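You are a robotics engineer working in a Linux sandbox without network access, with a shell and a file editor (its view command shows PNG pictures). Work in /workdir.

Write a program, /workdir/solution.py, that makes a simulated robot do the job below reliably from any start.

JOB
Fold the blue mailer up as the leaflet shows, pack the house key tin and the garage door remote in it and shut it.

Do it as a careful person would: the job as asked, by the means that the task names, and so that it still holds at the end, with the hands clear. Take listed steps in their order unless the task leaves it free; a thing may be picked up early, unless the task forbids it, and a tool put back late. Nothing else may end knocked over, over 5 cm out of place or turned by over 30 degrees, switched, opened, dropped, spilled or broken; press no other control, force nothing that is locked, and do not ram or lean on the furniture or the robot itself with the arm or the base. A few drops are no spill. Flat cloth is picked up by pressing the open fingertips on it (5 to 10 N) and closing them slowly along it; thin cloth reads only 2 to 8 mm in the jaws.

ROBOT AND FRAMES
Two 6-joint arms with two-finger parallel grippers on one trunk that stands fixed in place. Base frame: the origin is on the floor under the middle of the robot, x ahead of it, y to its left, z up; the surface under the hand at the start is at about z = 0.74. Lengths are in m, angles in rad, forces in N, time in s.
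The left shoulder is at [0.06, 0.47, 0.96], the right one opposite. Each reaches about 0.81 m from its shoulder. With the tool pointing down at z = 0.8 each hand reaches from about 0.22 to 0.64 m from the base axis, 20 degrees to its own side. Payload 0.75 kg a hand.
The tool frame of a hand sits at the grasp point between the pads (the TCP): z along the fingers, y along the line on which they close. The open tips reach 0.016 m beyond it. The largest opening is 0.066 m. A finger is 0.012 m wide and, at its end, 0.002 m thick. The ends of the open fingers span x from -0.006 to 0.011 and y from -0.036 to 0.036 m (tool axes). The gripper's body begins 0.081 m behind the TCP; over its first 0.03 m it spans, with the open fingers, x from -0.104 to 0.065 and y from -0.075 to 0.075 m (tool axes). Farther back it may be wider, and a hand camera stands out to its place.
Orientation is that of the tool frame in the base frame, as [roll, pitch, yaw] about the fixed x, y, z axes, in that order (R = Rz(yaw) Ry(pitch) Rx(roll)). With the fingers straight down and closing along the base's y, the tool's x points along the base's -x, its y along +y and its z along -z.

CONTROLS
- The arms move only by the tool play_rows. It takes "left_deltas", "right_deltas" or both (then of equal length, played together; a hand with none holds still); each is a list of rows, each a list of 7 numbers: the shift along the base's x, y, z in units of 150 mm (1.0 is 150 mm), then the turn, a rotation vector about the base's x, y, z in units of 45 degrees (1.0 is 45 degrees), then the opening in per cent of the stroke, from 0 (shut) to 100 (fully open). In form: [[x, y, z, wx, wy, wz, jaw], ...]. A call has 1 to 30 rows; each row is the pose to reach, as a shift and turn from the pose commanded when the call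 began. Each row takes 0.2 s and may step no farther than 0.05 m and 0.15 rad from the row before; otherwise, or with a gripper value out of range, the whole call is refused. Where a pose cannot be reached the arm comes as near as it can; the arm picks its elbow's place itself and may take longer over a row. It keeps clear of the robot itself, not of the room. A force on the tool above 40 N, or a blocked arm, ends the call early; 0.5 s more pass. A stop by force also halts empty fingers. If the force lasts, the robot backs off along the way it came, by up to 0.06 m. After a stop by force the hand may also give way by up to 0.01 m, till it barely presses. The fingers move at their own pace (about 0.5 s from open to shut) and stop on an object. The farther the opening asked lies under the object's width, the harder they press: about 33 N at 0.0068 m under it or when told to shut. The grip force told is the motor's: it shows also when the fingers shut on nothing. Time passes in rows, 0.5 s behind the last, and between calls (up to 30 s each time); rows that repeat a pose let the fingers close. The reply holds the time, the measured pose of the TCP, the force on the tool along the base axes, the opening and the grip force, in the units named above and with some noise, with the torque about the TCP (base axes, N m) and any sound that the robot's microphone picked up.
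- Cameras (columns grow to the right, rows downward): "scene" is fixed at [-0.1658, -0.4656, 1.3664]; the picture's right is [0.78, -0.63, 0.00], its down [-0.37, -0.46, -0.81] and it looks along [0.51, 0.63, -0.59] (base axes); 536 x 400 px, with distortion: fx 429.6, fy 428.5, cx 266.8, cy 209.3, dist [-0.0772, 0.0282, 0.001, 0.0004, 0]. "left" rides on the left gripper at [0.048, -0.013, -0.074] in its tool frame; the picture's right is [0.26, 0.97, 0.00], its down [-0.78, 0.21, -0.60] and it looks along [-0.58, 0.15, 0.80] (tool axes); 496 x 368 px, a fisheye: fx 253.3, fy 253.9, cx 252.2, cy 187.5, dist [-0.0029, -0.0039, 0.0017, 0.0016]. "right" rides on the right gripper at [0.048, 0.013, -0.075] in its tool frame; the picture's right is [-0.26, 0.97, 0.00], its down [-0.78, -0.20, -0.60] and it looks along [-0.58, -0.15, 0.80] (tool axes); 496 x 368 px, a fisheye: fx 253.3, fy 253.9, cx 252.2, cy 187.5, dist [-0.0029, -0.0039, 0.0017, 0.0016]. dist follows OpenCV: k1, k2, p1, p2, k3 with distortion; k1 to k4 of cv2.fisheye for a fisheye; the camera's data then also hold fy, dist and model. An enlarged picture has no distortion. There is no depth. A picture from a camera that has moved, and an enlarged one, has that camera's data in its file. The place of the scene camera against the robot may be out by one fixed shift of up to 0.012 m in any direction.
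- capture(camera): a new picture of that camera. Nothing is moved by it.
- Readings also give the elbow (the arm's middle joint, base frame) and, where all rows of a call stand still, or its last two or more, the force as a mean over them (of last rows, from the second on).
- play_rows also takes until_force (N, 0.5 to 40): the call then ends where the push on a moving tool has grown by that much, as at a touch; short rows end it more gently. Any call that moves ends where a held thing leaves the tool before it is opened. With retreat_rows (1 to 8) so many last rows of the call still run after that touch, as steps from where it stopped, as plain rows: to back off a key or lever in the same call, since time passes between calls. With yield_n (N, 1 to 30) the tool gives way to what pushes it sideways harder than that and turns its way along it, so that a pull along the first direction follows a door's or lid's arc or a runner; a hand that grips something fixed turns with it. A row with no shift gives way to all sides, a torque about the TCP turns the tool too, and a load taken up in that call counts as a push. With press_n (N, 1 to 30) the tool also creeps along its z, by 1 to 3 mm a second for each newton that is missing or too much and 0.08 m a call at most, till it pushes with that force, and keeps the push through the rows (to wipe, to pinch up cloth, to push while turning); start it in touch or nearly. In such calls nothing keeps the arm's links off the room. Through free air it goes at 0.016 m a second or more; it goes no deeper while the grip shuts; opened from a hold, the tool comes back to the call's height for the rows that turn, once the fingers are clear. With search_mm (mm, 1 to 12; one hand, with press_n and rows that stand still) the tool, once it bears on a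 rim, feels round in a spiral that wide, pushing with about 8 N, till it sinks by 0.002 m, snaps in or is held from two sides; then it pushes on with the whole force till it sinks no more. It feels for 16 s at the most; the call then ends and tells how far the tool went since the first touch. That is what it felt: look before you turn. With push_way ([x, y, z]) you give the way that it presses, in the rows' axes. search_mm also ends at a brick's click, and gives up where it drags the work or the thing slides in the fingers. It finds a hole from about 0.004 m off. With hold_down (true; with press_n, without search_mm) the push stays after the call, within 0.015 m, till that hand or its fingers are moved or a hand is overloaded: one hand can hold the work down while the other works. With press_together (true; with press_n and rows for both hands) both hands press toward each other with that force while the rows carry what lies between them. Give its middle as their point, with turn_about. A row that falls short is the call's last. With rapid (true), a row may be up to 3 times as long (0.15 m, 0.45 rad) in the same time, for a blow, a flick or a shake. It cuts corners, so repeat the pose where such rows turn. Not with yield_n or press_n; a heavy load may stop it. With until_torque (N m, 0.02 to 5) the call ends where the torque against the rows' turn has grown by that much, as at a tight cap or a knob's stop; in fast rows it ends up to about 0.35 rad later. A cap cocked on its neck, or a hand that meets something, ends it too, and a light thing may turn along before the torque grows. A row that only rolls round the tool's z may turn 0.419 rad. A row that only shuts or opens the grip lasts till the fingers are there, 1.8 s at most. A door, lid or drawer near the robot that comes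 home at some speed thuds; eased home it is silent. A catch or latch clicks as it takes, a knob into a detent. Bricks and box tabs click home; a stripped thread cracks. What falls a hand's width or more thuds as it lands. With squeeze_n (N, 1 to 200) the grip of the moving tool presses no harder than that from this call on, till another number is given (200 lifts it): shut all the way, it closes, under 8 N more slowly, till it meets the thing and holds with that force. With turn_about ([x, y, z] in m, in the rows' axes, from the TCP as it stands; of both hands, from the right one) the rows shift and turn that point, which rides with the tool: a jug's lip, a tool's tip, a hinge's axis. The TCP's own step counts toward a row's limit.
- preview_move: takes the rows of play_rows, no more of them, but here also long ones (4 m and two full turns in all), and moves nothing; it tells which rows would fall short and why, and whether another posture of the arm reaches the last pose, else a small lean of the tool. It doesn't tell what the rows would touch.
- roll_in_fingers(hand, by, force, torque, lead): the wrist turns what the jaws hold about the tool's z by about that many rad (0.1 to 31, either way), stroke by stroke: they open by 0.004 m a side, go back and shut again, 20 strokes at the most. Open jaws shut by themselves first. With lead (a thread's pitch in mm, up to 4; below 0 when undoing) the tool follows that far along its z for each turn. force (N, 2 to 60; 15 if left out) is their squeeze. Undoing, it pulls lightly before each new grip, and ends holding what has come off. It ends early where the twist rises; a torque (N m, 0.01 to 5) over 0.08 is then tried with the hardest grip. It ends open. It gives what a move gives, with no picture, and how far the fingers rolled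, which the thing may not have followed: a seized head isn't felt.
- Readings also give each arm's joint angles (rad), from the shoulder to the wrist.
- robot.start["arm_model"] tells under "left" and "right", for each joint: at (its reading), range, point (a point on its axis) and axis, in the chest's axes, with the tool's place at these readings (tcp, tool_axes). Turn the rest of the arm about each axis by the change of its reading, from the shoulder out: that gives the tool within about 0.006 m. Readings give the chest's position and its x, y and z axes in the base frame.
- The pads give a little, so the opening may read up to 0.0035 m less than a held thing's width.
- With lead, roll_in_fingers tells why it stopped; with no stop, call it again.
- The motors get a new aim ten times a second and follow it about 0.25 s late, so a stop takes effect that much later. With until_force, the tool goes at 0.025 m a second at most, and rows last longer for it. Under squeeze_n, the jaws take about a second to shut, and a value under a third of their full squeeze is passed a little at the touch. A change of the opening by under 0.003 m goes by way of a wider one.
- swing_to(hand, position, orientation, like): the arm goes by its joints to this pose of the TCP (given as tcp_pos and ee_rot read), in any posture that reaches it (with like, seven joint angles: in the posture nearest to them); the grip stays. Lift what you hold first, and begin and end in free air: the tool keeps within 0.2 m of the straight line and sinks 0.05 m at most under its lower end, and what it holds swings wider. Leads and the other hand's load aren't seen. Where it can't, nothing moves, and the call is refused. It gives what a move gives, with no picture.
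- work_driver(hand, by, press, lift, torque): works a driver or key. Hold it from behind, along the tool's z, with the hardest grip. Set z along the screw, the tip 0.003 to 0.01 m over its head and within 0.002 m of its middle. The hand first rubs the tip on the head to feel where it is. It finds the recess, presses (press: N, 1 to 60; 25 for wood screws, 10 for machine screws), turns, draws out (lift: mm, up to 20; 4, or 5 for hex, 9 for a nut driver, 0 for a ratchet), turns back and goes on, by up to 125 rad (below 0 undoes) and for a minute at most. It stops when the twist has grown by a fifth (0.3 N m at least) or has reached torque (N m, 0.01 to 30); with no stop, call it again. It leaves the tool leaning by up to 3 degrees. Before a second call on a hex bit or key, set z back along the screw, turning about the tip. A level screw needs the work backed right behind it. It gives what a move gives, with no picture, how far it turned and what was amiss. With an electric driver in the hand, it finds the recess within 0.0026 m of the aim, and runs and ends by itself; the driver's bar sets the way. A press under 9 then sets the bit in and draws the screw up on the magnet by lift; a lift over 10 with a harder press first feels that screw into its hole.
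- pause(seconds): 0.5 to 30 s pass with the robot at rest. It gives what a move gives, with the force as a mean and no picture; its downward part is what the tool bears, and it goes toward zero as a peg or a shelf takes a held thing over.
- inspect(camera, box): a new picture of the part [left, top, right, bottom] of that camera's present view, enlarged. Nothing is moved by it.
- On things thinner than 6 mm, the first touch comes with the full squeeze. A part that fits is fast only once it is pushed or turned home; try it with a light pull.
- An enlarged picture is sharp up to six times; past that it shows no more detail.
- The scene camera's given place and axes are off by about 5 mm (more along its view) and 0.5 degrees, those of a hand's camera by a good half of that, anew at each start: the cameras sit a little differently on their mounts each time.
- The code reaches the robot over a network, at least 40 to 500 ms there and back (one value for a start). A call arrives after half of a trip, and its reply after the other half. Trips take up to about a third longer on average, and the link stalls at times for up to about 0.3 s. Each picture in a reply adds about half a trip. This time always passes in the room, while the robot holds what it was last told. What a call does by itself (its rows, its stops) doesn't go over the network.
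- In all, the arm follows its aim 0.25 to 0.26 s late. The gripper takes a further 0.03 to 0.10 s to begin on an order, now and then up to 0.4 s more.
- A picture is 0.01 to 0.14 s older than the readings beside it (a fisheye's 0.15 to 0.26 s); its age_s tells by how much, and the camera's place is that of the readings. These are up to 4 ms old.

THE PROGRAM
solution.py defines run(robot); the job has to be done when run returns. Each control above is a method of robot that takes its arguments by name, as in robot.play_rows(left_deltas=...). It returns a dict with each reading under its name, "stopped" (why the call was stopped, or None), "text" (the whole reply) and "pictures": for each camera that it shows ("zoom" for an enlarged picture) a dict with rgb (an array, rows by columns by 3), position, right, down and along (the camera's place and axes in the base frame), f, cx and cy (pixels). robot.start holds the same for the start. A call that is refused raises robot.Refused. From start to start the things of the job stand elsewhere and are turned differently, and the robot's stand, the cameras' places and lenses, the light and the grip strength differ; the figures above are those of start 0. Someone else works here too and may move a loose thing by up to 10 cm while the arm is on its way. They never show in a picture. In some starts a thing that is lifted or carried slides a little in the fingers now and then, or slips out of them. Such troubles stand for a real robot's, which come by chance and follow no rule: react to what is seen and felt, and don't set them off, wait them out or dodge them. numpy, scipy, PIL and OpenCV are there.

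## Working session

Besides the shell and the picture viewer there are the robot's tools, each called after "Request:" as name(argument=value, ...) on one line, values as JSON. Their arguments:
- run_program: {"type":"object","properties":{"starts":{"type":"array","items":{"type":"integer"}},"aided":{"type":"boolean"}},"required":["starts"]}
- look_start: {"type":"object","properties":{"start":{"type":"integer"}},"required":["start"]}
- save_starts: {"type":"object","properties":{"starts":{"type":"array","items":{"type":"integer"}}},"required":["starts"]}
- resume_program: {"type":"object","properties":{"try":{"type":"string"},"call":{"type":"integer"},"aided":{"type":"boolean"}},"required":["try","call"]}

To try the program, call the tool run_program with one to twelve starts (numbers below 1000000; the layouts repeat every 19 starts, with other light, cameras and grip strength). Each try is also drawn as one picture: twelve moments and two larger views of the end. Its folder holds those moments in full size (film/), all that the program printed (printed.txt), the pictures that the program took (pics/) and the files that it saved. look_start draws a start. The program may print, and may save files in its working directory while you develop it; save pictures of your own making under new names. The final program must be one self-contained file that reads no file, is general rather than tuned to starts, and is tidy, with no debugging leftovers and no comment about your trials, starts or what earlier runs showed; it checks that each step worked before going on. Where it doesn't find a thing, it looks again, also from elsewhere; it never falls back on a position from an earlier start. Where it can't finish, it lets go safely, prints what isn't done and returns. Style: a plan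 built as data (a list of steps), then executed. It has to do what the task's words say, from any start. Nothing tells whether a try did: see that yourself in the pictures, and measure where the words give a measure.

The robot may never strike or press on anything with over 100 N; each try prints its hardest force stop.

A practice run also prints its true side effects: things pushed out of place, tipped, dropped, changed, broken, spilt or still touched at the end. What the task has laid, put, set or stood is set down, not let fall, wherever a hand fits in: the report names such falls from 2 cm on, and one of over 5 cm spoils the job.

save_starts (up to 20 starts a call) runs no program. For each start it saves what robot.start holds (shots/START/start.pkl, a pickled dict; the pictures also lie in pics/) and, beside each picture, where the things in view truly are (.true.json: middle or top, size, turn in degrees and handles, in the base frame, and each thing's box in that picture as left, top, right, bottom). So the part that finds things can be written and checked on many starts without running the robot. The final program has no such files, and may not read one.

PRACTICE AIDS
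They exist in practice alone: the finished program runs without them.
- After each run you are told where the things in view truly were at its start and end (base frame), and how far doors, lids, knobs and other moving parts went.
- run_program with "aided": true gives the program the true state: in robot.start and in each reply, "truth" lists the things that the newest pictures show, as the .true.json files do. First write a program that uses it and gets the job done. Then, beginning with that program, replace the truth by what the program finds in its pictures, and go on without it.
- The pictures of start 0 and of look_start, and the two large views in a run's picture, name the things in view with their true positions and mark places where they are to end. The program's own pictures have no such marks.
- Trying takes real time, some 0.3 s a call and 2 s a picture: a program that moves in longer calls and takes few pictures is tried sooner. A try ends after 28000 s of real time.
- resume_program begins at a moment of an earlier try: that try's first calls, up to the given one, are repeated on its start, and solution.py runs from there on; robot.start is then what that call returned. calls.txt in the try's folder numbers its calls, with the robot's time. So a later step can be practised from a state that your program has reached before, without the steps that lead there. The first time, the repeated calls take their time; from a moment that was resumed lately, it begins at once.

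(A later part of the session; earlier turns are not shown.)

Request:
run_program(starts=[44,70,75,82,81,69,74,83,76,85,86,87], aided=true)

```text
start 44: the program ran to its end; ended at 982 s after 546 calls; force stops 0; side effects: none; picture: runs/077_start44/film.png
truly, at the start (base frame, m): blue mailer middle [0.411, 0.11, 0.741], turned -69.0 degrees; house key tin middle [0.483, 0.463, 0.748], turned 179.0 degrees; blue mailer inside top [0.415, 0.111, 0.743], turned -69.0 degrees; garage door remote middle [0.527, -0.255, 0.748], turned 33.0 degrees; blue mailer left inner wall middle [0.348, 0.275, 0.741], turned to -0.0 degrees (shut 90.0, open 0.0); blue mailer left wall top middle [0.36, 0.245, 0.741], turned to -0.0 degrees (shut 90.0, open 0.0); blue mailer left outer wall middle [0.371, 0.215, 0.741], turned to -0.0 degrees (shut 90.0, open 0.0); blue mailer left back ear middle [0.445, 0.23, 0.741], turned to 0.0 degrees (shut 90.0, open 0.0); blue mailer right front ear middle [0.378, -0.01, 0.741], turned to -0.0 degrees (shut 90.0, open 0.0); blue mailer left front ear middle [0.307, 0.177, 0.741], turned to -0.0 degrees (shut 90.0, open 0.0); blue mailer front wall middle [0.341, 0.083, 0.741], turned to 0.0 degrees (shut 90.0, open 0.0); blue mailer left lid wing middle [0.517, 0.25, 0.741], turned to 0.0 degrees (shut 90.0, open 0.0); blue mailer right outer wall middle [0.452, 0.005, 0.741], turned to -0.0 degrees (shut 90.0, open 0.0); blue mailer back wall middle [0.482, 0.137, 0.741], turned to -0.0 degrees (shut 90.0, open 0.0); blue mailer right wall top middle [0.463, -0.025, 0.741], turned to -0.0 degrees (shut 90.0, open 0.0); blue mailer right inner wall middle [0.474, -0.055, 0.741], turned to -0.0 degrees (shut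 90.0, open 0.0)
truly, at the end (base frame, m): blue mailer middle [0.391, 0.015, 0.741], turned -92.0 degrees; house key tin middle [0.391, 0.011, 0.751], turned 87.0 degrees; blue mailer inside top [0.395, 0.015, 0.743], turned -92.0 degrees; garage door remote middle [0.391, 0.007, 0.767], turned 86.0 degrees; blue mailer right wall top middle [0.389, -0.066, 0.8], turned to 85.1 degrees (shut 90.0, open 0.0); blue mailer right front ear middle [0.363, -0.065, 0.769], turned to 89.4 degrees (shut 90.0, open 0.0); blue mailer right outer wall middle [0.389, -0.069, 0.771], turned to 89.5 degrees (shut 90.0, open 0.0); blue mailer right inner wall middle [0.389, -0.062, 0.772], turned to 94.2 degrees (shut 90.0, open 0.0); blue mailer left wall top middle [0.394, 0.095, 0.8], turned to 88.5 degrees (shut 90.0, open 0.0); blue mailer right lid wing middle [0.392, -0.053, 0.777], turned to 103.2 degrees (shut 90.0, open 0.0); blue mailer right back ear middle [0.415, -0.066, 0.769], turned to 89.4 degrees (shut 90.0, open 0.0); blue mailer left outer wall middle [0.394, 0.098, 0.771], turned to 89.5 degrees (shut 90.0, open 0.0); blue mailer left inner wall middle [0.394, 0.091, 0.772], turned to 90.8 degrees (shut 90.0, open 0.0); blue mailer left lid wing middle [0.396, 0.082, 0.777], turned to 103.3 degrees (shut 90.0, open 0.0); blue mailer left front ear middle [0.368, 0.096, 0.769], turned to 89.4 degrees (shut 90.0, open 0.0); blue mailer lid middle [0.393, 0.015, 0.797], turned to 92.7 degrees (shut 90.0, open 0.0)
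truly, parts that move: blue mailer left inner wall turns from 90 (shut) to 0 (open) degrees: -0 at the start, -0 to 109.2 on the way, 90.8 at the end; blue mailer left wall top turns from 90 (shut) to 0 (open) degrees: -0 at the start, -0 to 88.9 on the way, 88.5 at the end; blue mailer left outer wall turns from 90 (shut) to 0 (open) degrees: -0 at the start, -2.3 to 90.6 on the way, 89.5 at the end; blue mailer left back ear turns from 90 (shut) to 0 (open) degrees: 0 at the start, -32.2 to 172 on the way, 89.4 at the end; blue mailer right front ear turns from 90 (shut) to 0 (open) degrees: -0 at the start, -60.4 to 152.1 on the way, 89.4 at the end; blue mailer left front ear turns from 90 (shut) to 0 (open) degrees: -0 at the start, -88.5 to 149.1 on the way, 89.4 at the end; blue mailer front wall turns from 90 (shut) to 0 (open) degrees: 0 at the start, -1.2 to 155.8 on the way, 90.3 at the end; blue mailer left lid wing turns from 90 (shut) to 0 (open) degrees: 0 at the start, -2.4 to 172 on the way, 103.3 at the end
t 981.4

start 70: the program ran to its end; ended at 987 s after 550 calls; force stops 0; side effects: none; picture: runs/077_start70/film.png
truly, at the start (base frame, m): blue mailer middle [0.433, 0.089, 0.742], turned -54.0 degrees; house key tin middle [0.436, 0.322, 0.748], turned 135.0 degrees; blue mailer inside top [0.437, 0.091, 0.743], turned -54.0 degrees; garage door remote middle [0.429, -0.267, 0.748], turned -106.0 degrees; blue mailer front wall middle [0.373, 0.044, 0.742], turned to -0.0 degrees (shut 90.0, open 0.0); blue mailer left back ear middle [0.434, 0.213, 0.742], turned to 0.0 degrees (shut 90.0, open 0.0); blue mailer left wall top middle [0.347, 0.205, 0.742], turned to -0.0 degrees (shut 90.0, open 0.0);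 blue mailer left inner wall middle [0.329, 0.231, 0.742], turned to -0.0 degrees (shut 90.0, open 0.0); blue mailer left outer wall middle [0.367, 0.179, 0.742], turned to -0.0 degrees (shut 90.0, open 0.0); blue mailer right front ear middle [0.433, -0.036, 0.742], turned to -0.0 degrees (shut 90.0, open 0.0); blue mailer left lid wing middle [0.498, 0.252, 0.742], turned to -0.0 degrees (shut 90.0, open 0.0); blue mailer left front ear middle [0.315, 0.125, 0.742], turned to -0.0 degrees (shut 90.0, open 0.0); blue mailer back wall middle [0.494, 0.134, 0.742], turned to -0.0 degrees (shut 90.0, open 0.0); blue mailer right outer wall middle [0.5, -0.002, 0.742], turned to -0.0 degrees (shut 90.0, open 0.0); blue mailer lid middle [0.554, 0.177, 0.742], turned to -0.0 degrees (shut 90.0, open 0.0); blue mailer right wall top middle [0.519, -0.028, 0.742], turned to -0.0 degrees (shut 90.0, open 0.0)
truly, at the end (base frame, m): blue mailer middle [0.403, 0.014, 0.741], turned -90.0 degrees; house key tin middle [0.4, 0.004, 0.751], turned 88.0 degrees; blue mailer inside top [0.407, 0.014, 0.743], turned -90.0 degrees; garage door remote middle [0.399, -0.004, 0.767], turned -94.0 degrees; blue mailer right wall top middle [0.403, -0.066, 0.8], turned to 86.6 degrees (shut 90.0, open 0.0); blue mailer right front ear middle [0.376, -0.066, 0.769], turned to 89.4 degrees (shut 90.0, open 0.0); blue mailer right outer wall middle [0.403, -0.07, 0.771], turned to 89.5 degrees (shut 90.0, open 0.0); blue mailer right inner wall middle [0.403, -0.063, 0.772], turned to 92.7 degrees (shut 90.0, open 0.0); blue mailer left wall top middle [0.404, 0.094, 0.8], turned to 89.5 degrees (shut 90.0, open 0.0); blue mailer right lid wing middle [0.405, -0.053, 0.777], turned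 to 103.2 degrees (shut 90.0, open 0.0); blue mailer right back ear middle [0.429, -0.066, 0.768], turned to 89.4 degrees (shut 90.0, open 0.0); blue mailer left outer wall middle [0.404, 0.097, 0.771], turned to 89.5 degrees (shut 90.0, open 0.0); blue mailer left inner wall middle [0.404, 0.09, 0.771], turned to 89.8 degrees (shut 90.0, open 0.0); blue mailer left front ear middle [0.377, 0.094, 0.769], turned to 89.4 degrees (shut 90.0, open 0.0); blue mailer left lid wing middle [0.405, 0.081, 0.777], turned to 103.2 degrees (shut 90.0, open 0.0); blue mailer lid middle [0.403, 0.014, 0.797], turned to 91.6 degrees (shut 90.0, open 0.0)
truly, parts that move: blue mailer front wall turns from 90 (shut) to 0 (open) degrees: -0 at the start, -1.7 to 147.7 on the way, 89.1 at the end; blue mailer left back ear turns from 90 (shut) to 0 (open) degrees: 0 at the start, -32.1 to 172 on the way, 89.4 at the end; blue mailer left wall top turns from 90 (shut) to 0 (open) degrees: -0 at the start, -0 to 89.7 on the way, 89.5 at the end; blue mailer left inner wall turns from 90 (shut) to 0 (open) degrees: -0 at the start, -0 to 110.1 on the way, 89.8 at the end; blue mailer left outer wall turns from 90 (shut) to 0 (open) degrees: -0 at the start, -0 to 90.6 on the way, 89.5 at the end; blue mailer right front ear turns from 90 (shut) to 0 (open) degrees: -0 at the start, -85.8 to 151.7 on the way, 89.4 at the end; blue mailer left lid wing turns from 90 (shut) to 0 (open) degrees: -0 at the start, -3 to 172 on the way, 103.2 at the end; blue mailer left front ear turns from 90 (shut) to 0 (open) degrees: -0 at the start, -30.2 to 152.2 on the way, 89.4 at the end
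t 986.5

start 75: the program ran to its end; ended at 941 s after 535 calls; force stops 0; side effects: none; picture: runs/077_start75/film.png
truly, at the start (base frame, m): blue mailer middle [0.418, 0.03, 0.741], turned -66.0 degrees; house key tin middle [0.368, 0.341, 0.748], turned 126.0 degrees; blue mailer inside top [0.422, 0.031, 0.743], turned -66.0 degrees; garage door remote middle [0.382, -0.226, 0.748], turned 14.0 degrees; blue mailer right front ear middle [0.392, -0.092, 0.741], turned to -0.0 degrees (shut 90.0, open 0.0); blue mailer right wall top middle [0.478, -0.102, 0.741], turned to -0.0 degrees (shut 90.0, open 0.0); blue mailer right inner wall middle [0.491, -0.131, 0.741], turned to -0.0 degrees (shut 90.0, open 0.0); blue mailer right outer wall middle [0.465, -0.073, 0.741], turned to -0.0 degrees (shut 90.0, open 0.0); blue mailer front wall middle [0.35, -0.001, 0.741], turned to 0.0 degrees (shut 90.0, open 0.0); blue mailer right back ear middle [0.527, -0.031, 0.741], turned to 0.0 degrees (shut 90.0, open 0.0); blue mailer left inner wall middle [0.345, 0.19, 0.741], turned to -0.0 degrees (shut 90.0, open 0.0); blue mailer left wall top middle [0.358, 0.162, 0.741], turned to -0.0 degrees (shut 90.0, open 0.0); blue mailer left outer wall middle [0.372, 0.132, 0.741], turned to -0.0 degrees (shut 90.0, open 0.0); blue mailer left back ear middle [0.444, 0.151, 0.741], turned to 0.0 degrees (shut 90.0, open 0.0); blue mailer back wall middle [0.487, 0.061, 0.741], turned to -0.0 degrees (shut 90.0, open 0.0); blue mailer left front ear middle [0.31, 0.09, 0.741], turned to -0.0 degrees (shut 90.0, open 0.0)
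truly, at the end (base frame, m): blue mailer middle [0.386, 0.012, 0.741], turned -99.0 degrees; house key tin middle [0.384, 0.007, 0.751], turned 83.0 degrees; blue mailer inside top [0.39, 0.011, 0.743], turned -99.0 degrees; garage door remote middle [0.384, 0.003, 0.767], turned 81.0 degrees; blue mailer right wall top middle [0.374, -0.067, 0.8], turned to 88.7 degrees (shut 90.0, open 0.0); blue mailer right front ear middle [0.347, -0.063, 0.769], turned to 89.4 degrees (shut 90.0, open 0.0); blue mailer right outer wall middle [0.373, -0.07, 0.771], turned to 89.5 degrees (shut 90.0, open 0.0); blue mailer right inner wall middle [0.375, -0.063, 0.771], turned to 90.6 degrees (shut 90.0, open 0.0); blue mailer right lid wing middle [0.378, -0.055, 0.777], turned to 103.2 degrees (shut 90.0, open 0.0); blue mailer left wall top middle [0.399, 0.091, 0.8], turned to 89.6 degrees (shut 90.0, open 0.0); blue mailer right back ear middle [0.399, -0.071, 0.768], turned to 89.4 degrees (shut 90.0, open 0.0); blue mailer left outer wall middle [0.399, 0.095, 0.771], turned to 89.5 degrees (shut 90.0, open 0.0); blue mailer left inner wall middle [0.398, 0.088, 0.771], turned to 89.7 degrees (shut 90.0, open 0.0); blue mailer left front ear middle [0.372, 0.095, 0.769], turned to 89.4 degrees (shut 90.0, open 0.0); blue mailer left lid wing middle [0.399, 0.078, 0.777], turned to 103.3 degrees (shut 90.0, open 0.0); blue mailer lid middle [0.387, 0.012, 0.797], turned to 91.6 degrees (shut 90.0, open 0.0)
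truly, parts that move: blue mailer right front ear turns from 90 (shut) to 0 (open) degrees: -0 at the start, -87.4 to 150 on the way, 89.4 at the end; blue mailer right wall top turns from 90 (shut) to 0 (open) degrees: -0 at the start, -0 to 89.2 on the way, 88.7 at the end; blue mailer right inner wall turns from 90 (shut) to 0 (open) degrees: -0 at the start, -0 to 109 on the way, 90.6 at the end; blue mailer right outer wall turns from 90 (shut) to 0 (open) degrees: -0 at the start, -1.8 to 90.6 on the way, 89.5 at the end; blue mailer front wall turns from 90 (shut) to 0 (open) degrees: 0 at the start, -0.8 to 152.9 on the way, 89.1 at the end; blue mailer right back ear turns from 90 (shut) to 0 (open) degrees: 0 at the start, -31.5 to 172 on the way, 89.4 at the end; blue mailer left inner wall turns from 90 (shut) to 0 (open) degrees: -0 at the start, -0 to 109 on the way, 89.7 at the end; blue mailer left wall top turns from 90 (shut) to 0 (open) degrees: -0 at the start, -0 to 90.8 on the way, 89.6 at the end
t 941.4

start 82: the program ran to its end; ended at 882 s after 540 calls; force stops 0; side effects: none; picture: runs/077_start82/film.png
truly, at the start (base frame, m): blue mailer middle [0.411, 0.11, 0.741], turned -69.0 degrees; house key tin middle [0.483, 0.463, 0.748], turned 179.0 degrees; blue mailer inside top [0.415, 0.111, 0.743], turned -69.0 degrees; garage door remote middle [0.527, -0.255, 0.748], turned 33.0 degrees; blue mailer left wall top middle [0.36, 0.245, 0.741], turned to -0.0 degrees (shut 90.0, open 0.0); blue mailer left outer wall middle [0.371, 0.215, 0.741], turned to -0.0 degrees (shut 90.0, open 0.0); blue mailer left inner wall middle [0.348, 0.274, 0.741], turned to -0.0 degrees (shut 90.0, open 0.0); blue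 mailer left front ear middle [0.307, 0.177, 0.741], turned to -0.0 degrees (shut 90.0, open 0.0); blue mailer left back ear middle [0.445, 0.229, 0.741], turned to 0.0 degrees (shut 90.0, open 0.0); blue mailer right front ear middle [0.378, -0.01, 0.741], turned to -0.0 degrees (shut 90.0, open 0.0); blue mailer front wall middle [0.341, 0.083, 0.741], turned to 0.0 degrees (shut 90.0, open 0.0); blue mailer back wall middle [0.482, 0.137, 0.741], turned to -0.0 degrees (shut 90.0, open 0.0); blue mailer left lid wing middle [0.518, 0.25, 0.741], turned to 0.0 degrees (shut 90.0, open 0.0); blue mailer right outer wall middle [0.452, 0.005, 0.741], turned to -0.0 degrees (shut 90.0, open 0.0); blue mailer right wall top middle [0.463, -0.026, 0.741], turned to -0.0 degrees (shut 90.0, open 0.0); blue mailer right inner wall middle [0.474, -0.055, 0.741], turned to -0.0 degrees (shut 90.0, open 0.0)
truly, at the end (base frame, m): blue mailer middle [0.386, 0.024, 0.741], turned -95.0 degrees; house key tin middle [0.381, 0.021, 0.751], turned 86.0 degrees; blue mailer inside top [0.39, 0.023, 0.743], turned -95.0 degrees; garage door remote middle [0.377, 0.016, 0.767], turned 85.0 degrees; blue mailer right wall top middle [0.379, -0.056, 0.8], turned to 89.0 degrees (shut 90.0, open 0.0); blue mailer right front ear middle [0.353, -0.054, 0.769], turned to 89.4 degrees (shut 90.0, open 0.0); blue mailer right outer wall middle [0.379, -0.06, 0.771], turned to 89.5 degrees (shut 90.0, open 0.0); blue mailer right inner wall middle [0.38, -0.053, 0.771], turned to 90.3 degrees (shut 90.0, open 0.0); blue mailer left wall top middle [0.393, 0.103, 0.8], turned to 89.1 degrees (shut 90.0, open 0.0); blue mailer right lid wing middle [0.383, -0.044, 0.777], turned to 103.2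 degrees (shut 90.0, open 0.0); blue mailer right back ear middle [0.405, -0.059, 0.769], turned to 89.4 degrees (shut 90.0, open 0.0); blue mailer left outer wall middle [0.394, 0.107, 0.771], turned to 89.5 degrees (shut 90.0, open 0.0); blue mailer left inner wall middle [0.393, 0.1, 0.771], turned to 90.2 degrees (shut 90.0, open 0.0); blue mailer left lid wing middle [0.395, 0.09, 0.777], turned to 103.2 degrees (shut 90.0, open 0.0); blue mailer left front ear middle [0.367, 0.106, 0.769], turned to 89.4 degrees (shut 90.0, open 0.0); blue mailer lid middle [0.387, 0.023, 0.797], turned to 92.3 degrees (shut 90.0, open 0.0)
truly, parts that move: blue mailer left wall top turns from 90 (shut) to 0 (open) degrees: -0 at the start, -0 to 91.9 on the way, 89.1 at the end; blue mailer left outer wall turns from 90 (shut) to 0 (open) degrees: -0 at the start, -0 to 90.6 on the way, 89.5 at the end; blue mailer left inner wall turns from 90 (shut) to 0 (open) degrees: -0 at the start, -0 to 110.5 on the way, 90.2 at the end; blue mailer left front ear turns from 90 (shut) to 0 (open) degrees: -0 at the start, -66.5 to 151.7 on the way, 89.4 at the end; blue mailer left back ear turns from 90 (shut) to 0 (open) degrees: 0 at the start, -32.5 to 172 on the way, 89.4 at the end; blue mailer right front ear turns from 90 (shut) to 0 (open) degrees: -0 at the start, -85.7 to 151.1 on the way, 89.4 at the end; blue mailer front wall turns from 90 (shut) to 0 (open) degrees: 0 at the start, -1.5 to 157.6 on the way, 89.9 at the end; blue mailer back wall turns from 90 (shut) to 0 (open) degrees: -0 at the start, -0.2 to 150 on the way, 90.6 at the end
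t 881.6

start 81: the program ran to its end; ended at 1057 s after 569 calls; force stops 0; side effects: none; picture: runs/077_start81/film.png
truly, at the start (base frame, m): blue mailer middle [0.311, 0.112, 0.741], turned -76.0 degrees; house key tin middle [0.419, 0.461, 0.748], turned 177.0 degrees; blue mailer inside top [0.315, 0.113, 0.743], turned -76.0 degrees; garage door remote middle [0.348, -0.242, 0.748], turned 40.0 degrees; blue mailer right front ear middle [0.264, -0.003, 0.741], turned to -0.0 degrees (shut 90.0, open 0.0); blue mailer right outer wall middle [0.338, 0.003, 0.741], turned to -0.0 degrees (shut 90.0, open 0.0); blue mailer right wall top middle [0.346, -0.029, 0.741], turned to -0.0 degrees (shut 90.0, open 0.0); blue mailer right inner wall middle [0.354, -0.059, 0.741], turned to -0.0 degrees (shut 90.0, open 0.0); blue mailer front wall middle [0.238, 0.093, 0.741], turned to 0.0 degrees (shut 90.0, open 0.0); blue mailer right back ear middle [0.407, 0.033, 0.741], turned to 0.0 degrees (shut 90.0, open 0.0); blue mailer back wall middle [0.384, 0.13, 0.741], turned to -0.0 degrees (shut 90.0, open 0.0); blue mailer right lid wing middle [0.478, 0.058, 0.741], turned to 0.0 degrees (shut 90.0, open 0.0); blue mailer left lid wing middle [0.433, 0.238, 0.741], turned to 0.0 degrees (shut 90.0, open 0.0); blue mailer left front ear middle [0.215, 0.19, 0.741], turned to -0.0 degrees (shut 90.0, open 0.0); blue mailer left back ear middle [0.358, 0.227, 0.741], turned to 0.0 degrees (shut 90.0, open 0.0); blue mailer lid middle [0.456, 0.148, 0.741], turned to -0.0 degrees (shut 90.0, open 0.0)
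truly, at the end (base frame, m): blue mailer middle [0.396, 0.015, 0.741], turned -94.0 degrees; house key tin middle [0.392, 0.008, 0.751], turned 85.0 degrees; blue mailer inside top [0.4, 0.015, 0.743], turned -94.0 degrees; garage door remote middle [0.393, 0.003, 0.767], turned 85.0 degrees; blue mailer right wall top middle [0.39, -0.065, 0.8], turned to 88.0 degrees (shut 90.0, open 0.0); blue mailer right front ear middle [0.363, -0.063, 0.769], turned to 89.4 degrees (shut 90.0, open 0.0); blue mailer right outer wall middle [0.389, -0.068, 0.771], turned to 89.5 degrees (shut 90.0, open 0.0); blue mailer right inner wall middle [0.39, -0.061, 0.772], turned to 91.3 degrees (shut 90.0, open 0.0); blue mailer right lid wing middle [0.392, -0.052, 0.777], turned to 103.2 degrees (shut 90.0, open 0.0); blue mailer left wall top middle [0.402, 0.095, 0.8], turned to 89.3 degrees (shut 90.0, open 0.0); blue mailer right back ear middle [0.415, -0.067, 0.769], turned to 89.4 degrees (shut 90.0, open 0.0); blue mailer left outer wall middle [0.402, 0.098, 0.771], turned to 89.5 degrees (shut 90.0, open 0.0); blue mailer left inner wall middle [0.402, 0.091, 0.771], turned to 90.0 degrees (shut 90.0, open 0.0); blue mailer left front ear middle [0.375, 0.097, 0.769], turned to 89.4 degrees (shut 90.0, open 0.0); blue mailer left lid wing middle [0.403, 0.082, 0.777], turned to 103.2 degrees (shut 90.0, open 0.0); blue mailer lid middle [0.396, 0.015, 0.797], turned to 91.9 degrees (shut 90.0, open 0.0)
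truly, parts that move: blue mailer right front ear turns from 90 (shut) to 0 (open) degrees: -0 at the start, -70.3 to 152.1 on the way, 89.4 at the end; blue mailer right outer wall turns from 90 (shut) to 0 (open) degrees: -0 at the start, -0.1 to 90.6 on the way, 89.5 at the end; blue mailer right wall top turns from 90 (shut) to 0 (open) degrees: -0 at the start, -0.4 to 88.5 on the way, 88 at the end; blue mailer right inner wall turns from 90 (shut) to 0 (open) degrees: -0 at the start, -0 to 110.9 on the way, 91.3 at the end; blue mailer front wall turns from 90 (shut) to 0 (open) degrees: 0 at the start, -1.4 to 158.8 on the way, 89.2 at the end; blue mailer right back ear turns from 90 (shut) to 0 (open) degrees: 0 at the start, -31.6 to 172 on the way, 89.4 at the end; blue mailer back wall turns from 90 (shut) to 0 (open) degrees: -0 at the start, -0.4 to 150.1 on the way, 91.1 at the end; blue mailer right lid wing turns from 90 (shut) to 0 (open) degrees: 0 at the start, -1.5 to 172 on the way, 103.2 at the end
Could not pack the remote: the garage door remote is not between the fingers
t 1056.8

start 69: the program ran to its end; ended at 840 s after 518 calls; force stops 0; side effects: none; picture: runs/077_start69/film.png
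truly, at the start (base frame, m): blue mailer middle [0.37, 0.03, 0.741], turned -69.0 degrees; house key tin middle [0.396, 0.36, 0.748], turned -164.0 degrees; blue mailer inside top [0.374, 0.032, 0.743], turned -69.0 degrees; garage door remote middle [0.355, -0.279, 0.748], turned 49.0 degrees; blue mailer left inner wall middle [0.306, 0.195, 0.741], turned to -0.0 degrees (shut 90.0, open 0.0); blue mailer left wall top middle [0.318, 0.165, 0.741], turned to -0.0 degrees (shut 90.0, open 0.0); blue mailer left back ear middle [0.403, 0.15, 0.741], turned to 0.0 degrees (shut 90.0, open 0.0); blue mailer left outer wall middle [0.329, 0.135, 0.741], turned to -0.0 degrees (shut 90.0, open 0.0); blue mailer left lid wing middle [0.475, 0.171, 0.741], turned to 0.0 degrees (shut 90.0, open 0.0); blue mailer left front ear middle [0.265, 0.097, 0.741], turned to -0.0 degrees (shut 90.0, open 0.0); blue mailer back wall middle [0.441, 0.057, 0.741], turned to -0.0 degrees (shut 90.0, open 0.0); blue mailer right front ear middle [0.337, -0.09, 0.741], turned to -0.0 degrees (shut 90.0, open 0.0); blue mailer lid middle [0.509, 0.084, 0.741], turned to -0.0 degrees (shut 90.0, open 0.0); blue mailer right outer wall middle [0.411, -0.075, 0.741], turned to -0.0 degrees (shut 90.0, open 0.0); blue mailer right wall top middle [0.422, -0.105, 0.741], turned to -0.0 degrees (shut 90.0, open 0.0); blue mailer right inner wall middle [0.434, -0.134, 0.741], turned to -0.0 degrees (shut 90.0, open 0.0)
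truly, at the end (base frame, m): blue mailer middle [0.394, 0.019, 0.741], turned -97.0 degrees; house key tin middle [0.391, 0.014, 0.751], turned 84.0 degrees; blue mailer inside top [0.398, 0.018, 0.743], turned -97.0 degrees; garage door remote middle [0.391, 0.008, 0.767], turned 84.0 degrees; blue mailer right wall top middle [0.385, -0.061, 0.8], turned to 88.8 degrees (shut 90.0, open 0.0); blue mailer right outer wall middle [0.384, -0.064, 0.771], turned to 89.5 degrees (shut 90.0, open 0.0); blue mailer right front ear middle [0.359, -0.058, 0.768], turned to 89.4 degrees (shut 90.0, open 0.0); blue mailer left wall top middle [0.404, 0.098, 0.8], turned to 88.8 degrees (shut 90.0, open 0.0); blue mailer right inner wall middle [0.385, -0.057, 0.771], turned to 90.5 degrees (shut 90.0, open 0.0); blue mailer right lid wing middle [0.39, -0.049, 0.777], turned to 103.2 degrees (shut 90.0, open 0.0); blue mailer right back ear middle [0.411, -0.064, 0.769], turned to 89.4 degrees (shut 90.0, open 0.0); blue mailer left outer wall middle [0.404, 0.102, 0.771], turned to 89.5 degrees (shut 90.0, open 0.0); blue mailer left inner wall middle [0.403, 0.094, 0.771], turned to 90.5 degrees (shut 90.0, open 0.0); blue mailer left lid wing middle [0.406, 0.085, 0.777], turned to 103.2 degrees (shut 90.0, open 0.0); blue mailer left front ear middle [0.378, 0.101, 0.768], turned to 89.4 degrees (shut 90.0, open 0.0); blue mailer lid middle [0.396, 0.018, 0.797], turned to 93.6 degrees (shut 90.0, open 0.0)
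truly, parts that move: blue mailer left inner wall turns from 90 (shut) to 0 (open) degrees: -0 at the start, -0 to 110.4 on the way, 90.5 at the end; blue mailer left wall top turns from 90 (shut) to 0 (open) degrees: -0 at the start, -0 to 92.4 on the way, 88.8 at the end; blue mailer left back ear turns from 90 (shut) to 0 (open) degrees: 0 at the start, -36 to 172 on the way, 89.4 at the end; blue mailer left outer wall turns from 90 (shut) to 0 (open) degrees: -0 at the start, -0 to 90.6 on the way, 89.5 at the end; blue mailer left lid wing turns from 90 (shut) to 0 (open) degrees: 0 at the start, -1.6 to 172 on the way, 103.2 at the end; blue mailer left front ear turns from 90 (shut) to 0 (open) degrees: -0 at the start, -46.6 to 151.9 on the way, 89.4 at the end; blue mailer back wall turns from 90 (shut) to 0 (open) degrees: -0 at the start, -0 to 150.4 on the way, 89.3 at the end; blue mailer right front ear turns from 90 (shut) to 0 (open) degrees: -0 at the start, -87.4 to 149 on the way, 89.4 at the end
t 839.8

start 74: the program ran to its end; ended at 820 s after 517 calls; force stops 0; side effects: none; picture: runs/077_start74/film.png
truly, at the start (base frame, m): blue mailer middle [0.387, 0.031, 0.741], turned -63.0 degrees; house key tin middle [0.507, 0.363, 0.748], turned -81.0 degrees; blue mailer inside top [0.391, 0.032, 0.743], turned -63.0 degrees; garage door remote middle [0.356, -0.316, 0.748], turned 147.0 degrees; blue mailer right front ear middle [0.368, -0.092, 0.741], turned to -0.0 degrees (shut 90.0, open 0.0); blue mailer front wall middle [0.321, -0.004, 0.741], turned to 0.0 degrees (shut 90.0, open 0.0); blue mailer right outer wall middle [0.439, -0.069, 0.741], turned to -0.0 degrees (shut 90.0, open 0.0); blue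 mailer right wall top middle [0.454, -0.098, 0.741], turned to -0.0 degrees (shut 90.0, open 0.0); blue mailer right inner wall middle [0.468, -0.126, 0.741], turned to -0.0 degrees (shut 90.0, open 0.0); blue mailer left inner wall middle [0.306, 0.187, 0.741], turned to -0.0 degrees (shut 90.0, open 0.0); blue mailer left wall top middle [0.321, 0.159, 0.741], turned to -0.0 degrees (shut 90.0, open 0.0); blue mailer left back ear middle [0.407, 0.153, 0.741], turned to 0.0 degrees (shut 90.0, open 0.0); blue mailer left outer wall middle [0.336, 0.131, 0.741], turned to -0.0 degrees (shut 90.0, open 0.0); blue mailer right back ear middle [0.499, -0.024, 0.741], turned to 0.0 degrees (shut 90.0, open 0.0); blue mailer left lid wing middle [0.477, 0.182, 0.741], turned to 0.0 degrees (shut 90.0, open 0.0); blue mailer left front ear middle [0.276, 0.085, 0.741], turned to -0.0 degrees (shut 90.0, open 0.0)
truly, at the end (base frame, m): blue mailer middle [0.39, 0.019, 0.741], turned -94.0 degrees; house key tin middle [0.388, 0.022, 0.751], turned -93.0 degrees; blue mailer inside top [0.394, 0.019, 0.743], turned -94.0 degrees; garage door remote middle [0.384, 0.008, 0.767], turned -95.0 degrees; blue mailer right wall top middle [0.384, -0.061, 0.799], turned to 92.5 degrees (shut 90.0, open 0.0); blue mailer right front ear middle [0.357, -0.059, 0.769], turned to 89.4 degrees (shut 90.0, open 0.0); blue mailer right outer wall middle [0.384, -0.064, 0.771], turned to 89.5 degrees (shut 90.0, open 0.0); blue mailer right inner wall middle [0.384, -0.057, 0.771], turned to 86.8 degrees (shut 90.0, open 0.0); blue mailer right lid wing middle [0.387, -0.048, 0.777], turned to 103.2 degrees (shut 90.0, open 0.0); blue mailer left wall top middle [0.396, 0.099, 0.799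], turned to 92.5 degrees (shut 90.0, open 0.0); blue mailer right back ear middle [0.41, -0.063, 0.768], turned to 89.4 degrees (shut 90.0, open 0.0); blue mailer left outer wall middle [0.396, 0.103, 0.771], turned to 89.5 degrees (shut 90.0, open 0.0); blue mailer left inner wall middle [0.396, 0.095, 0.771], turned to 86.8 degrees (shut 90.0, open 0.0); blue mailer left front ear middle [0.369, 0.101, 0.769], turned to 89.4 degrees (shut 90.0, open 0.0); blue mailer left lid wing middle [0.397, 0.086, 0.777], turned to 103.3 degrees (shut 90.0, open 0.0); blue mailer lid middle [0.39, 0.019, 0.797], turned to 91.7 degrees (shut 90.0, open 0.0)
truly, parts that move: blue mailer right front ear turns from 90 (shut) to 0 (open) degrees: -0 at the start, -54.7 to 152.8 on the way, 89.4 at the end; blue mailer front wall turns from 90 (shut) to 0 (open) degrees: 0 at the start, -1.2 to 154 on the way, 89.2 at the end; blue mailer right outer wall turns from 90 (shut) to 0 (open) degrees: -0 at the start, -0 to 90.6 on the way, 89.5 at the end; blue mailer right wall top turns from 90 (shut) to 0 (open) degrees: -0 at the start, -0 to 97.3 on the way, 92.5 at the end; blue mailer right inner wall turns from 90 (shut) to 0 (open) degrees: -0 at the start, -0 to 111.4 on the way, 86.8 at the end; blue mailer left inner wall turns from 90 (shut) to 0 (open) degrees: -0 at the start, -0 to 109.2 on the way, 86.8 at the end; blue mailer left wall top turns from 90 (shut) to 0 (open) degrees: -0 at the start, -0 to 97.6 on the way, 92.5 at the end; blue mailer left back ear turns from 90 (shut) to 0 (open) degrees: 0 at the start, -52.1 to 172 on the way, 89.4 at the end
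t 820.1

start 83: the program ran to its end; ended at 920 s after 559 calls; force stops 0; side effects: none; picture: runs/077_start83/film.png
truly, at the start (base frame, m): blue mailer middle [0.357, 0.106, 0.742], turned -113.0 degrees; house key tin middle [0.491, 0.293, 0.75], turned -102.0 degrees; blue mailer inside top [0.361, 0.104, 0.743], turned -113.0 degrees; garage door remote middle [0.457, -0.238, 0.748], turned 4.0 degrees; blue mailer right inner wall middle [0.288, -0.056, 0.742], turned to -0.0 degrees (shut 90.0, open 0.0); blue mailer right wall top middle [0.3, -0.028, 0.742], turned to -0.0 degrees (shut 90.0, open 0.0); blue mailer right back ear middle [0.386, -0.015, 0.741], turned to 0.0 degrees (shut 90.0, open 0.0); blue mailer left outer wall middle [0.402, 0.209, 0.742], turned to 0.0 degrees (shut 90.0, open 0.0); blue mailer left front ear middle [0.329, 0.227, 0.742], turned to -0.0 degrees (shut 90.0, open 0.0); blue mailer right outer wall middle [0.313, 0.002, 0.742], turned to -0.0 degrees (shut 90.0, open 0.0); blue mailer left wall top middle [0.415, 0.239, 0.742], turned to -0.0 degrees (shut 90.0, open 0.0); blue mailer left inner wall middle [0.427, 0.268, 0.742], turned to -0.0 degrees (shut 90.0, open 0.0); blue mailer right lid wing middle [0.458, -0.039, 0.741], turned to 0.0 degrees (shut 90.0, open 0.0); blue mailer left back ear middle [0.465, 0.168, 0.741], turned to 0.0 degrees (shut 90.0, open 0.0); blue mailer front wall middle [0.288, 0.135, 0.742], turned to -0.0 degrees (shut 90.0, open 0.0); blue mailer right front ear middle [0.25, 0.043, 0.742], turned to -0.0 degrees (shut 90.0, open 0.0)
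truly, at the end (base frame, m): blue mailer middle [0.388, 0.011, 0.741], turned -92.0 degrees; house key tin middle [0.387, 0.012, 0.751], turned -92.0 degrees; blue mailer inside top [0.392, 0.011, 0.743], turned -92.0 degrees; garage door remote middle [0.388, 0.005, 0.767], turned 88.0 degrees; blue mailer right wall top middle [0.384, -0.069, 0.8], turned to 89.8 degrees (shut 90.0, open 0.0); blue mailer right front ear middle [0.358, -0.068, 0.769], turned to 89.4 degrees (shut 90.0, open 0.0); blue mailer right outer wall middle [0.384, -0.072, 0.771], turned to 89.5 degrees (shut 90.0, open 0.0); blue mailer right inner wall middle [0.385, -0.065, 0.771], turned to 89.5 degrees (shut 90.0, open 0.0); blue mailer right lid wing middle [0.387, -0.056, 0.777], turned to 103.2 degrees (shut 90.0, open 0.0); blue mailer left wall top middle [0.391, 0.091, 0.8], turned to 90.0 degrees (shut 90.0, open 0.0); blue mailer right back ear middle [0.41, -0.07, 0.768], turned to 89.4 degrees (shut 90.0, open 0.0); blue mailer left outer wall middle [0.391, 0.095, 0.771], turned to 89.5 degrees (shut 90.0, open 0.0); blue mailer left inner wall middle [0.391, 0.087, 0.771], turned to 89.3 degrees (shut 90.0, open 0.0); blue mailer left front ear middle [0.364, 0.092, 0.769], turned to 89.4 degrees (shut 90.0, open 0.0); blue mailer left lid wing middle [0.392, 0.078, 0.777], turned to 103.3 degrees (shut 90.0, open 0.0); blue mailer lid middle [0.388, 0.011, 0.797], turned to 91.7 degrees (shut 90.0, open 0.0)
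truly, parts that move: blue mailer right inner wall turns from 90 (shut) to 0 (open) degrees: -0 at the start, -0 to 111.3 on the way, 89.5 at the end; blue mailer right wall top turns from 90 (shut) to 0 (open) degrees: -0 at the start, -0 to 96.9 on the way, 89.8 at the end; blue mailer right back ear turns from 90 (shut) to 0 (open) degrees: 0 at the start, -57.9 to 172 on the way, 89.4 at the end; blue mailer left outer wall turns from 90 (shut) to 0 (open) degrees: 0 at the start, -2.6 to 90.6 on the way, 89.5 at the end; blue mailer left front ear turns from 90 (shut) to 0 (open) degrees: -0 at the start, -84.8 to 152.8 on the way, 89.4 at the end; blue mailer right outer wall turns from 90 (shut) to 0 (open) degrees: -0 at the start, -0.1 to 90.6 on the way, 89.5 at the end; blue mailer left wall top turns from 90 (shut) to 0 (open) degrees: -0 at the start, -0 to 96.4 on the way, 90 at the end; blue mailer left inner wall turns from 90 (shut) to 0 (open) degrees: -0 at the start, -0 to 110.2 on the way, 89.3 at the end
t 919.6

start 76: the program ran to its end; ended at 882 s after 550 calls; force stops 0; side effects: none; picture: runs/077_start76/film.png
truly, at the start (base frame, m): blue mailer middle [0.341, 0.083, 0.741], turned -110.0 degrees; house key tin middle [0.436, 0.399, 0.748], turned -69.0 degrees; blue mailer inside top [0.345, 0.081, 0.743], turned -110.0 degrees; garage door remote middle [0.293, -0.23, 0.748], turned 130.0 degrees; blue mailer right back ear middle [0.377, -0.036, 0.741], turned to 0.0 degrees (shut 90.0, open 0.0); blue mailer right outer wall middle [0.303, -0.024, 0.741], turned to -0.0 degrees (shut 90.0, open 0.0); blue mailer right wall top middle [0.293, -0.054, 0.741], turned to -0.0 degrees (shut 90.0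, open 0.0); blue mailer right inner wall middle [0.282, -0.084, 0.741], turned to -0.0 degrees (shut 90.0, open 0.0); blue mailer right lid wing middle [0.45, -0.055, 0.741], turned to 0.0 degrees (shut 90.0, open 0.0); blue mailer right front ear middle [0.238, 0.013, 0.741], turned to -0.0 degrees (shut 90.0, open 0.0); blue mailer back wall middle [0.412, 0.057, 0.741], turned to -0.0 degrees (shut 90.0, open 0.0); blue mailer left inner wall middle [0.4, 0.249, 0.741], turned to -0.0 degrees (shut 90.0, open 0.0); blue mailer left wall top middle [0.39, 0.219, 0.741], turned to -0.0 degrees (shut 90.0, open 0.0); blue mailer lid middle [0.482, 0.032, 0.741], turned to -0.0 degrees (shut 90.0, open 0.0); blue mailer left outer wall middle [0.379, 0.189, 0.741], turned to -0.0 degrees (shut 90.0, open 0.0); blue mailer front wall middle [0.27, 0.108, 0.741], turned to 0.0 degrees (shut 90.0, open 0.0)
truly, at the end (base frame, m): blue mailer middle [0.39, 0.003, 0.741], turned -95.0 degrees; house key tin middle [0.387, 0.003, 0.751], turned -94.0 degrees; blue mailer inside top [0.394, 0.003, 0.743], turned -95.0 degrees; garage door remote middle [0.387, -0.002, 0.767], turned 84.0 degrees; blue mailer right wall top middle [0.383, -0.077, 0.8], turned to 87.5 degrees (shut 90.0, open 0.0); blue mailer right front ear middle [0.357, -0.075, 0.769], turned to 89.4 degrees (shut 90.0, open 0.0); blue mailer right outer wall middle [0.383, -0.08, 0.771], turned to 89.5 degrees (shut 90.0, open 0.0); blue mailer right inner wall middle [0.384, -0.073, 0.772], turned to 91.8 degrees (shut 90.0, open 0.0); blue mailer left wall top middle [0.397, 0.083, 0.799], turned to 91.5 degrees (shut 90.0, open 0.0); blue mailer right lid wing middle [0.387, -0.064, 0.777], turned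 to 103.2 degrees (shut 90.0, open 0.0); blue mailer right back ear middle [0.409, -0.079, 0.769], turned to 89.4 degrees (shut 90.0, open 0.0); blue mailer left outer wall middle [0.397, 0.086, 0.771], turned to 89.5 degrees (shut 90.0, open 0.0); blue mailer left inner wall middle [0.397, 0.079, 0.771], turned to 87.8 degrees (shut 90.0, open 0.0); blue mailer left front ear middle [0.37, 0.085, 0.769], turned to 89.4 degrees (shut 90.0, open 0.0); blue mailer left lid wing middle [0.398, 0.07, 0.777], turned to 103.3 degrees (shut 90.0, open 0.0); blue mailer lid middle [0.391, 0.003, 0.797], turned to 92.1 degrees (shut 90.0, open 0.0)
truly, parts that move: blue mailer right back ear turns from 90 (shut) to 0 (open) degrees: 0 at the start, -45.9 to 172 on the way, 89.4 at the end; blue mailer right outer wall turns from 90 (shut) to 0 (open) degrees: -0 at the start, -0.1 to 90.6 on the way, 89.5 at the end; blue mailer right wall top turns from 90 (shut) to 0 (open) degrees: -0 at the start, -0 to 88.6 on the way, 87.5 at the end; blue mailer right inner wall turns from 90 (shut) to 0 (open) degrees: -0 at the start, -0 to 112.1 on the way, 91.8 at the end; blue mailer right lid wing turns from 90 (shut) to 0 (open) degrees: 0 at the start, -1.1 to 172 on the way, 103.2 at the end; blue mailer right front ear turns from 90 (shut) to 0 (open) degrees: -0 at the start, -48.5 to 152.6 on the way, 89.4 at the end; blue mailer back wall turns from 90 (shut) to 0 (open) degrees: -0 at the start, -0.8 to 153.3 on the way, 90.9 at the end; blue mailer left inner wall turns from 90 (shut) to 0 (open) degrees: -0 at the start, -0 to 111.2 on the way, 87.8 at the end
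t 882.1

start 85: the program ran to its end; ended at 955 s after 533 calls; force stops 0; side effects: none; picture: runs/077_start85/film.png
truly, at the start (base frame, m): blue mailer middle [0.345, 0.101, 0.741], turned -62.0 degrees; house key tin middle [0.365, 0.396, 0.748], turned -152.0 degrees; blue mailer inside top [0.348, 0.103, 0.743], turned -62.0 degrees; garage door remote middle [0.459, -0.233, 0.748], turned -95.0 degrees; blue mailer right front ear middle [0.327, -0.022, 0.741], turned to -0.0 degrees (shut 90.0, open 0.0); blue mailer right outer wall middle [0.398, 0.002, 0.741], turned to -0.0 degrees (shut 90.0, open 0.0); blue mailer front wall middle [0.279, 0.065, 0.741], turned to 0.0 degrees (shut 90.0, open 0.0); blue mailer right wall top middle [0.414, -0.027, 0.741], turned to -0.0 degrees (shut 90.0, open 0.0); blue mailer right inner wall middle [0.429, -0.054, 0.741], turned to -0.0 degrees (shut 90.0, open 0.0); blue mailer right back ear middle [0.457, 0.048, 0.741], turned to 0.0 degrees (shut 90.0, open 0.0); blue mailer left front ear middle [0.232, 0.154, 0.741], turned to -0.0 degrees (shut 90.0, open 0.0); blue mailer left lid wing middle [0.432, 0.253, 0.741], turned to 0.0 degrees (shut 90.0, open 0.0); blue mailer left back ear middle [0.363, 0.224, 0.741], turned to 0.0 degrees (shut 90.0, open 0.0); blue mailer back wall middle [0.412, 0.137, 0.741], turned to -0.0 degrees (shut 90.0, open 0.0); blue mailer left inner wall middle [0.261, 0.256, 0.741], turned to -0.0 degrees (shut 90.0, open 0.0); blue mailer left wall top middle [0.276, 0.228, 0.741], turned to -0.0 degrees (shut 90.0, open 0.0)
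truly, at the end (base frame, m): blue mailer middle [0.393, 0.013, 0.741], turned -95.0 degrees; house key tin middle [0.387, 0.011, 0.751], turned 86.0 degrees; blue mailer inside top [0.397, 0.013, 0.743], turned -95.0 degrees; garage door remote middle [0.383, 0.005, 0.767], turned -96.0 degrees; blue mailer right wall top middle [0.385, -0.067, 0.8], turned to 88.3 degrees (shut 90.0, open 0.0); blue mailer right front ear middle [0.359, -0.064, 0.769], turned to 89.4 degrees (shut 90.0, open 0.0); blue mailer right outer wall middle [0.385, -0.07, 0.771], turned to 89.5 degrees (shut 90.0, open 0.0); blue mailer left wall top middle [0.4, 0.093, 0.8], turned to 88.3 degrees (shut 90.0, open 0.0); blue mailer right inner wall middle [0.386, -0.063, 0.772], turned to 91.0 degrees (shut 90.0, open 0.0); blue mailer right lid wing middle [0.388, -0.054, 0.777], turned to 103.2 degrees (shut 90.0, open 0.0); blue mailer right back ear middle [0.411, -0.069, 0.768], turned to 89.4 degrees (shut 90.0, open 0.0); blue mailer left outer wall middle [0.4, 0.097, 0.771], turned to 89.5 degrees (shut 90.0, open 0.0); blue mailer left inner wall middle [0.399, 0.089, 0.772], turned to 91.0 degrees (shut 90.0, open 0.0); blue mailer left lid wing middle [0.4, 0.08, 0.777], turned to 103.3 degrees (shut 90.0, open 0.0); blue mailer left front ear middle [0.373, 0.096, 0.769], turned to 89.4 degrees (shut 90.0, open 0.0); blue mailer lid middle [0.393, 0.013, 0.797], turned to 91.7 degrees (shut 90.0, open 0.0)
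truly, parts that move: blue mailer right front ear turns from 90 (shut) to 0 (open) degrees: -0 at the start, -59.2 to 151.9 on the way, 89.4 at the end; blue mailer right outer wall turns from 90 (shut) to 0 (open) degrees: -0 at the start, -0.1 to 90.7 on the way, 89.5 at the end; blue mailer front wall turns from 90 (shut) to 0 (open) degrees: 0 at the start, -2.3 to 155 on the way, 89.2 at the end; blue mailer right wall top turns from 90 (shut) to 0 (open) degrees: -0 at the start, -0.5 to 91.9 on the way, 88.3 at the end; blue mailer right inner wall turns from 90 (shut) to 0 (open) degrees: -0 at the start, -0 to 110.3 on the way, 91 at the end; blue mailer right back ear turns from 90 (shut) to 0 (open) degrees: 0 at the start, -40 to 172 on the way, 89.4 at the end; blue mailer left front ear turns from 90 (shut) to 0 (open) degrees: -0 at the start, -57.8 to 152.1 on the way, 89.4 at the end; blue mailer left lid wing turns from 90 (shut) to 0 (open) degrees: 0 at the start, -0.5 to 172 on the way, 103.3 at the end
t 954.8

start 86: the program ran to its end; ended at 1092 s after 549 calls; force stops 0; side effects: none; picture: runs/077_start86/film.png
truly, at the start (base frame, m): blue mailer middle [0.409, 0.117, 0.742], turned -93.0 degrees; house key tin middle [0.368, 0.359, 0.75], turned -38.0 degrees; blue mailer inside top [0.413, 0.116, 0.743], turned -93.0 degrees; garage door remote middle [0.395, -0.259, 0.748], turned 34.0 degrees; blue mailer left inner wall middle [0.417, 0.293, 0.741], turned to -0.0 degrees (shut 90.0, open 0.0); blue mailer left wall top middle [0.416, 0.261, 0.742], turned to -0.0 degrees (shut 90.0, open 0.0); blue mailer left outer wall middle [0.414, 0.229, 0.742], turned to 0.0 degrees (shut 90.0, open 0.0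); blue mailer left back ear middle [0.488, 0.213, 0.742], turned to 0.0 degrees (shut 90.0, open 0.0); blue mailer left front ear middle [0.34, 0.22, 0.742], turned to -0.0 degrees (shut 90.0, open 0.0); blue mailer left lid wing middle [0.563, 0.202, 0.742], turned to -0.0 degrees (shut 90.0, open 0.0); blue mailer right front ear middle [0.331, 0.02, 0.742], turned to -0.0 degrees (shut 90.0, open 0.0); blue mailer back wall middle [0.485, 0.113, 0.742], turned to -0.0 degrees (shut 90.0, open 0.0); blue mailer front wall middle [0.334, 0.12, 0.742], turned to 0.0 degrees (shut 90.0, open 0.0); blue mailer right wall top middle [0.403, -0.028, 0.742], turned to -0.0 degrees (shut 90.0, open 0.0); blue mailer right inner wall middle [0.401, -0.06, 0.742], turned to -0.0 degrees (shut 90.0, open 0.0); blue mailer right outer wall middle [0.404, 0.004, 0.742], turned to -0.0 degrees (shut 90.0, open 0.0)
truly, at the end (base frame, m): blue mailer middle [0.381, 0.018, 0.741], turned -94.0 degrees; house key tin middle [0.374, 0.016, 0.751], turned -94.0 degrees; blue mailer inside top [0.385, 0.018, 0.743], turned -94.0 degrees; garage door remote middle [0.377, 0.006, 0.767], turned 85.0 degrees; blue mailer right wall top middle [0.375, -0.062, 0.799], turned to 91.3 degrees (shut 90.0, open 0.0); blue mailer right front ear middle [0.348, -0.06, 0.769], turned to 89.4 degrees (shut 90.0, open 0.0); blue mailer right outer wall middle [0.374, -0.065, 0.771], turned to 89.5 degrees (shut 90.0, open 0.0); blue mailer right inner wall middle [0.375, -0.058, 0.771], turned to 88.0 degrees (shut 90.0, open 0.0); blue mailer left wall top middle [0.386, 0.098, 0.799], turned to 91.4 degrees (shut 90.0, open 0.0); blue mailer right lid wing middle [0.377, -0.049, 0.777],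 turned to 103.2 degrees (shut 90.0, open 0.0); blue mailer right back ear middle [0.4, -0.064, 0.768], turned to 89.4 degrees (shut 90.0, open 0.0); blue mailer left outer wall middle [0.387, 0.101, 0.771], turned to 89.5 degrees (shut 90.0, open 0.0); blue mailer left inner wall middle [0.386, 0.094, 0.771], turned to 87.9 degrees (shut 90.0, open 0.0); blue mailer left front ear middle [0.36, 0.1, 0.769], turned to 89.4 degrees (shut 90.0, open 0.0); blue mailer left lid wing middle [0.387, 0.085, 0.777], turned to 103.2 degrees (shut 90.0, open 0.0); blue mailer lid middle [0.381, 0.018, 0.797], turned to 91.6 degrees (shut 90.0, open 0.0)
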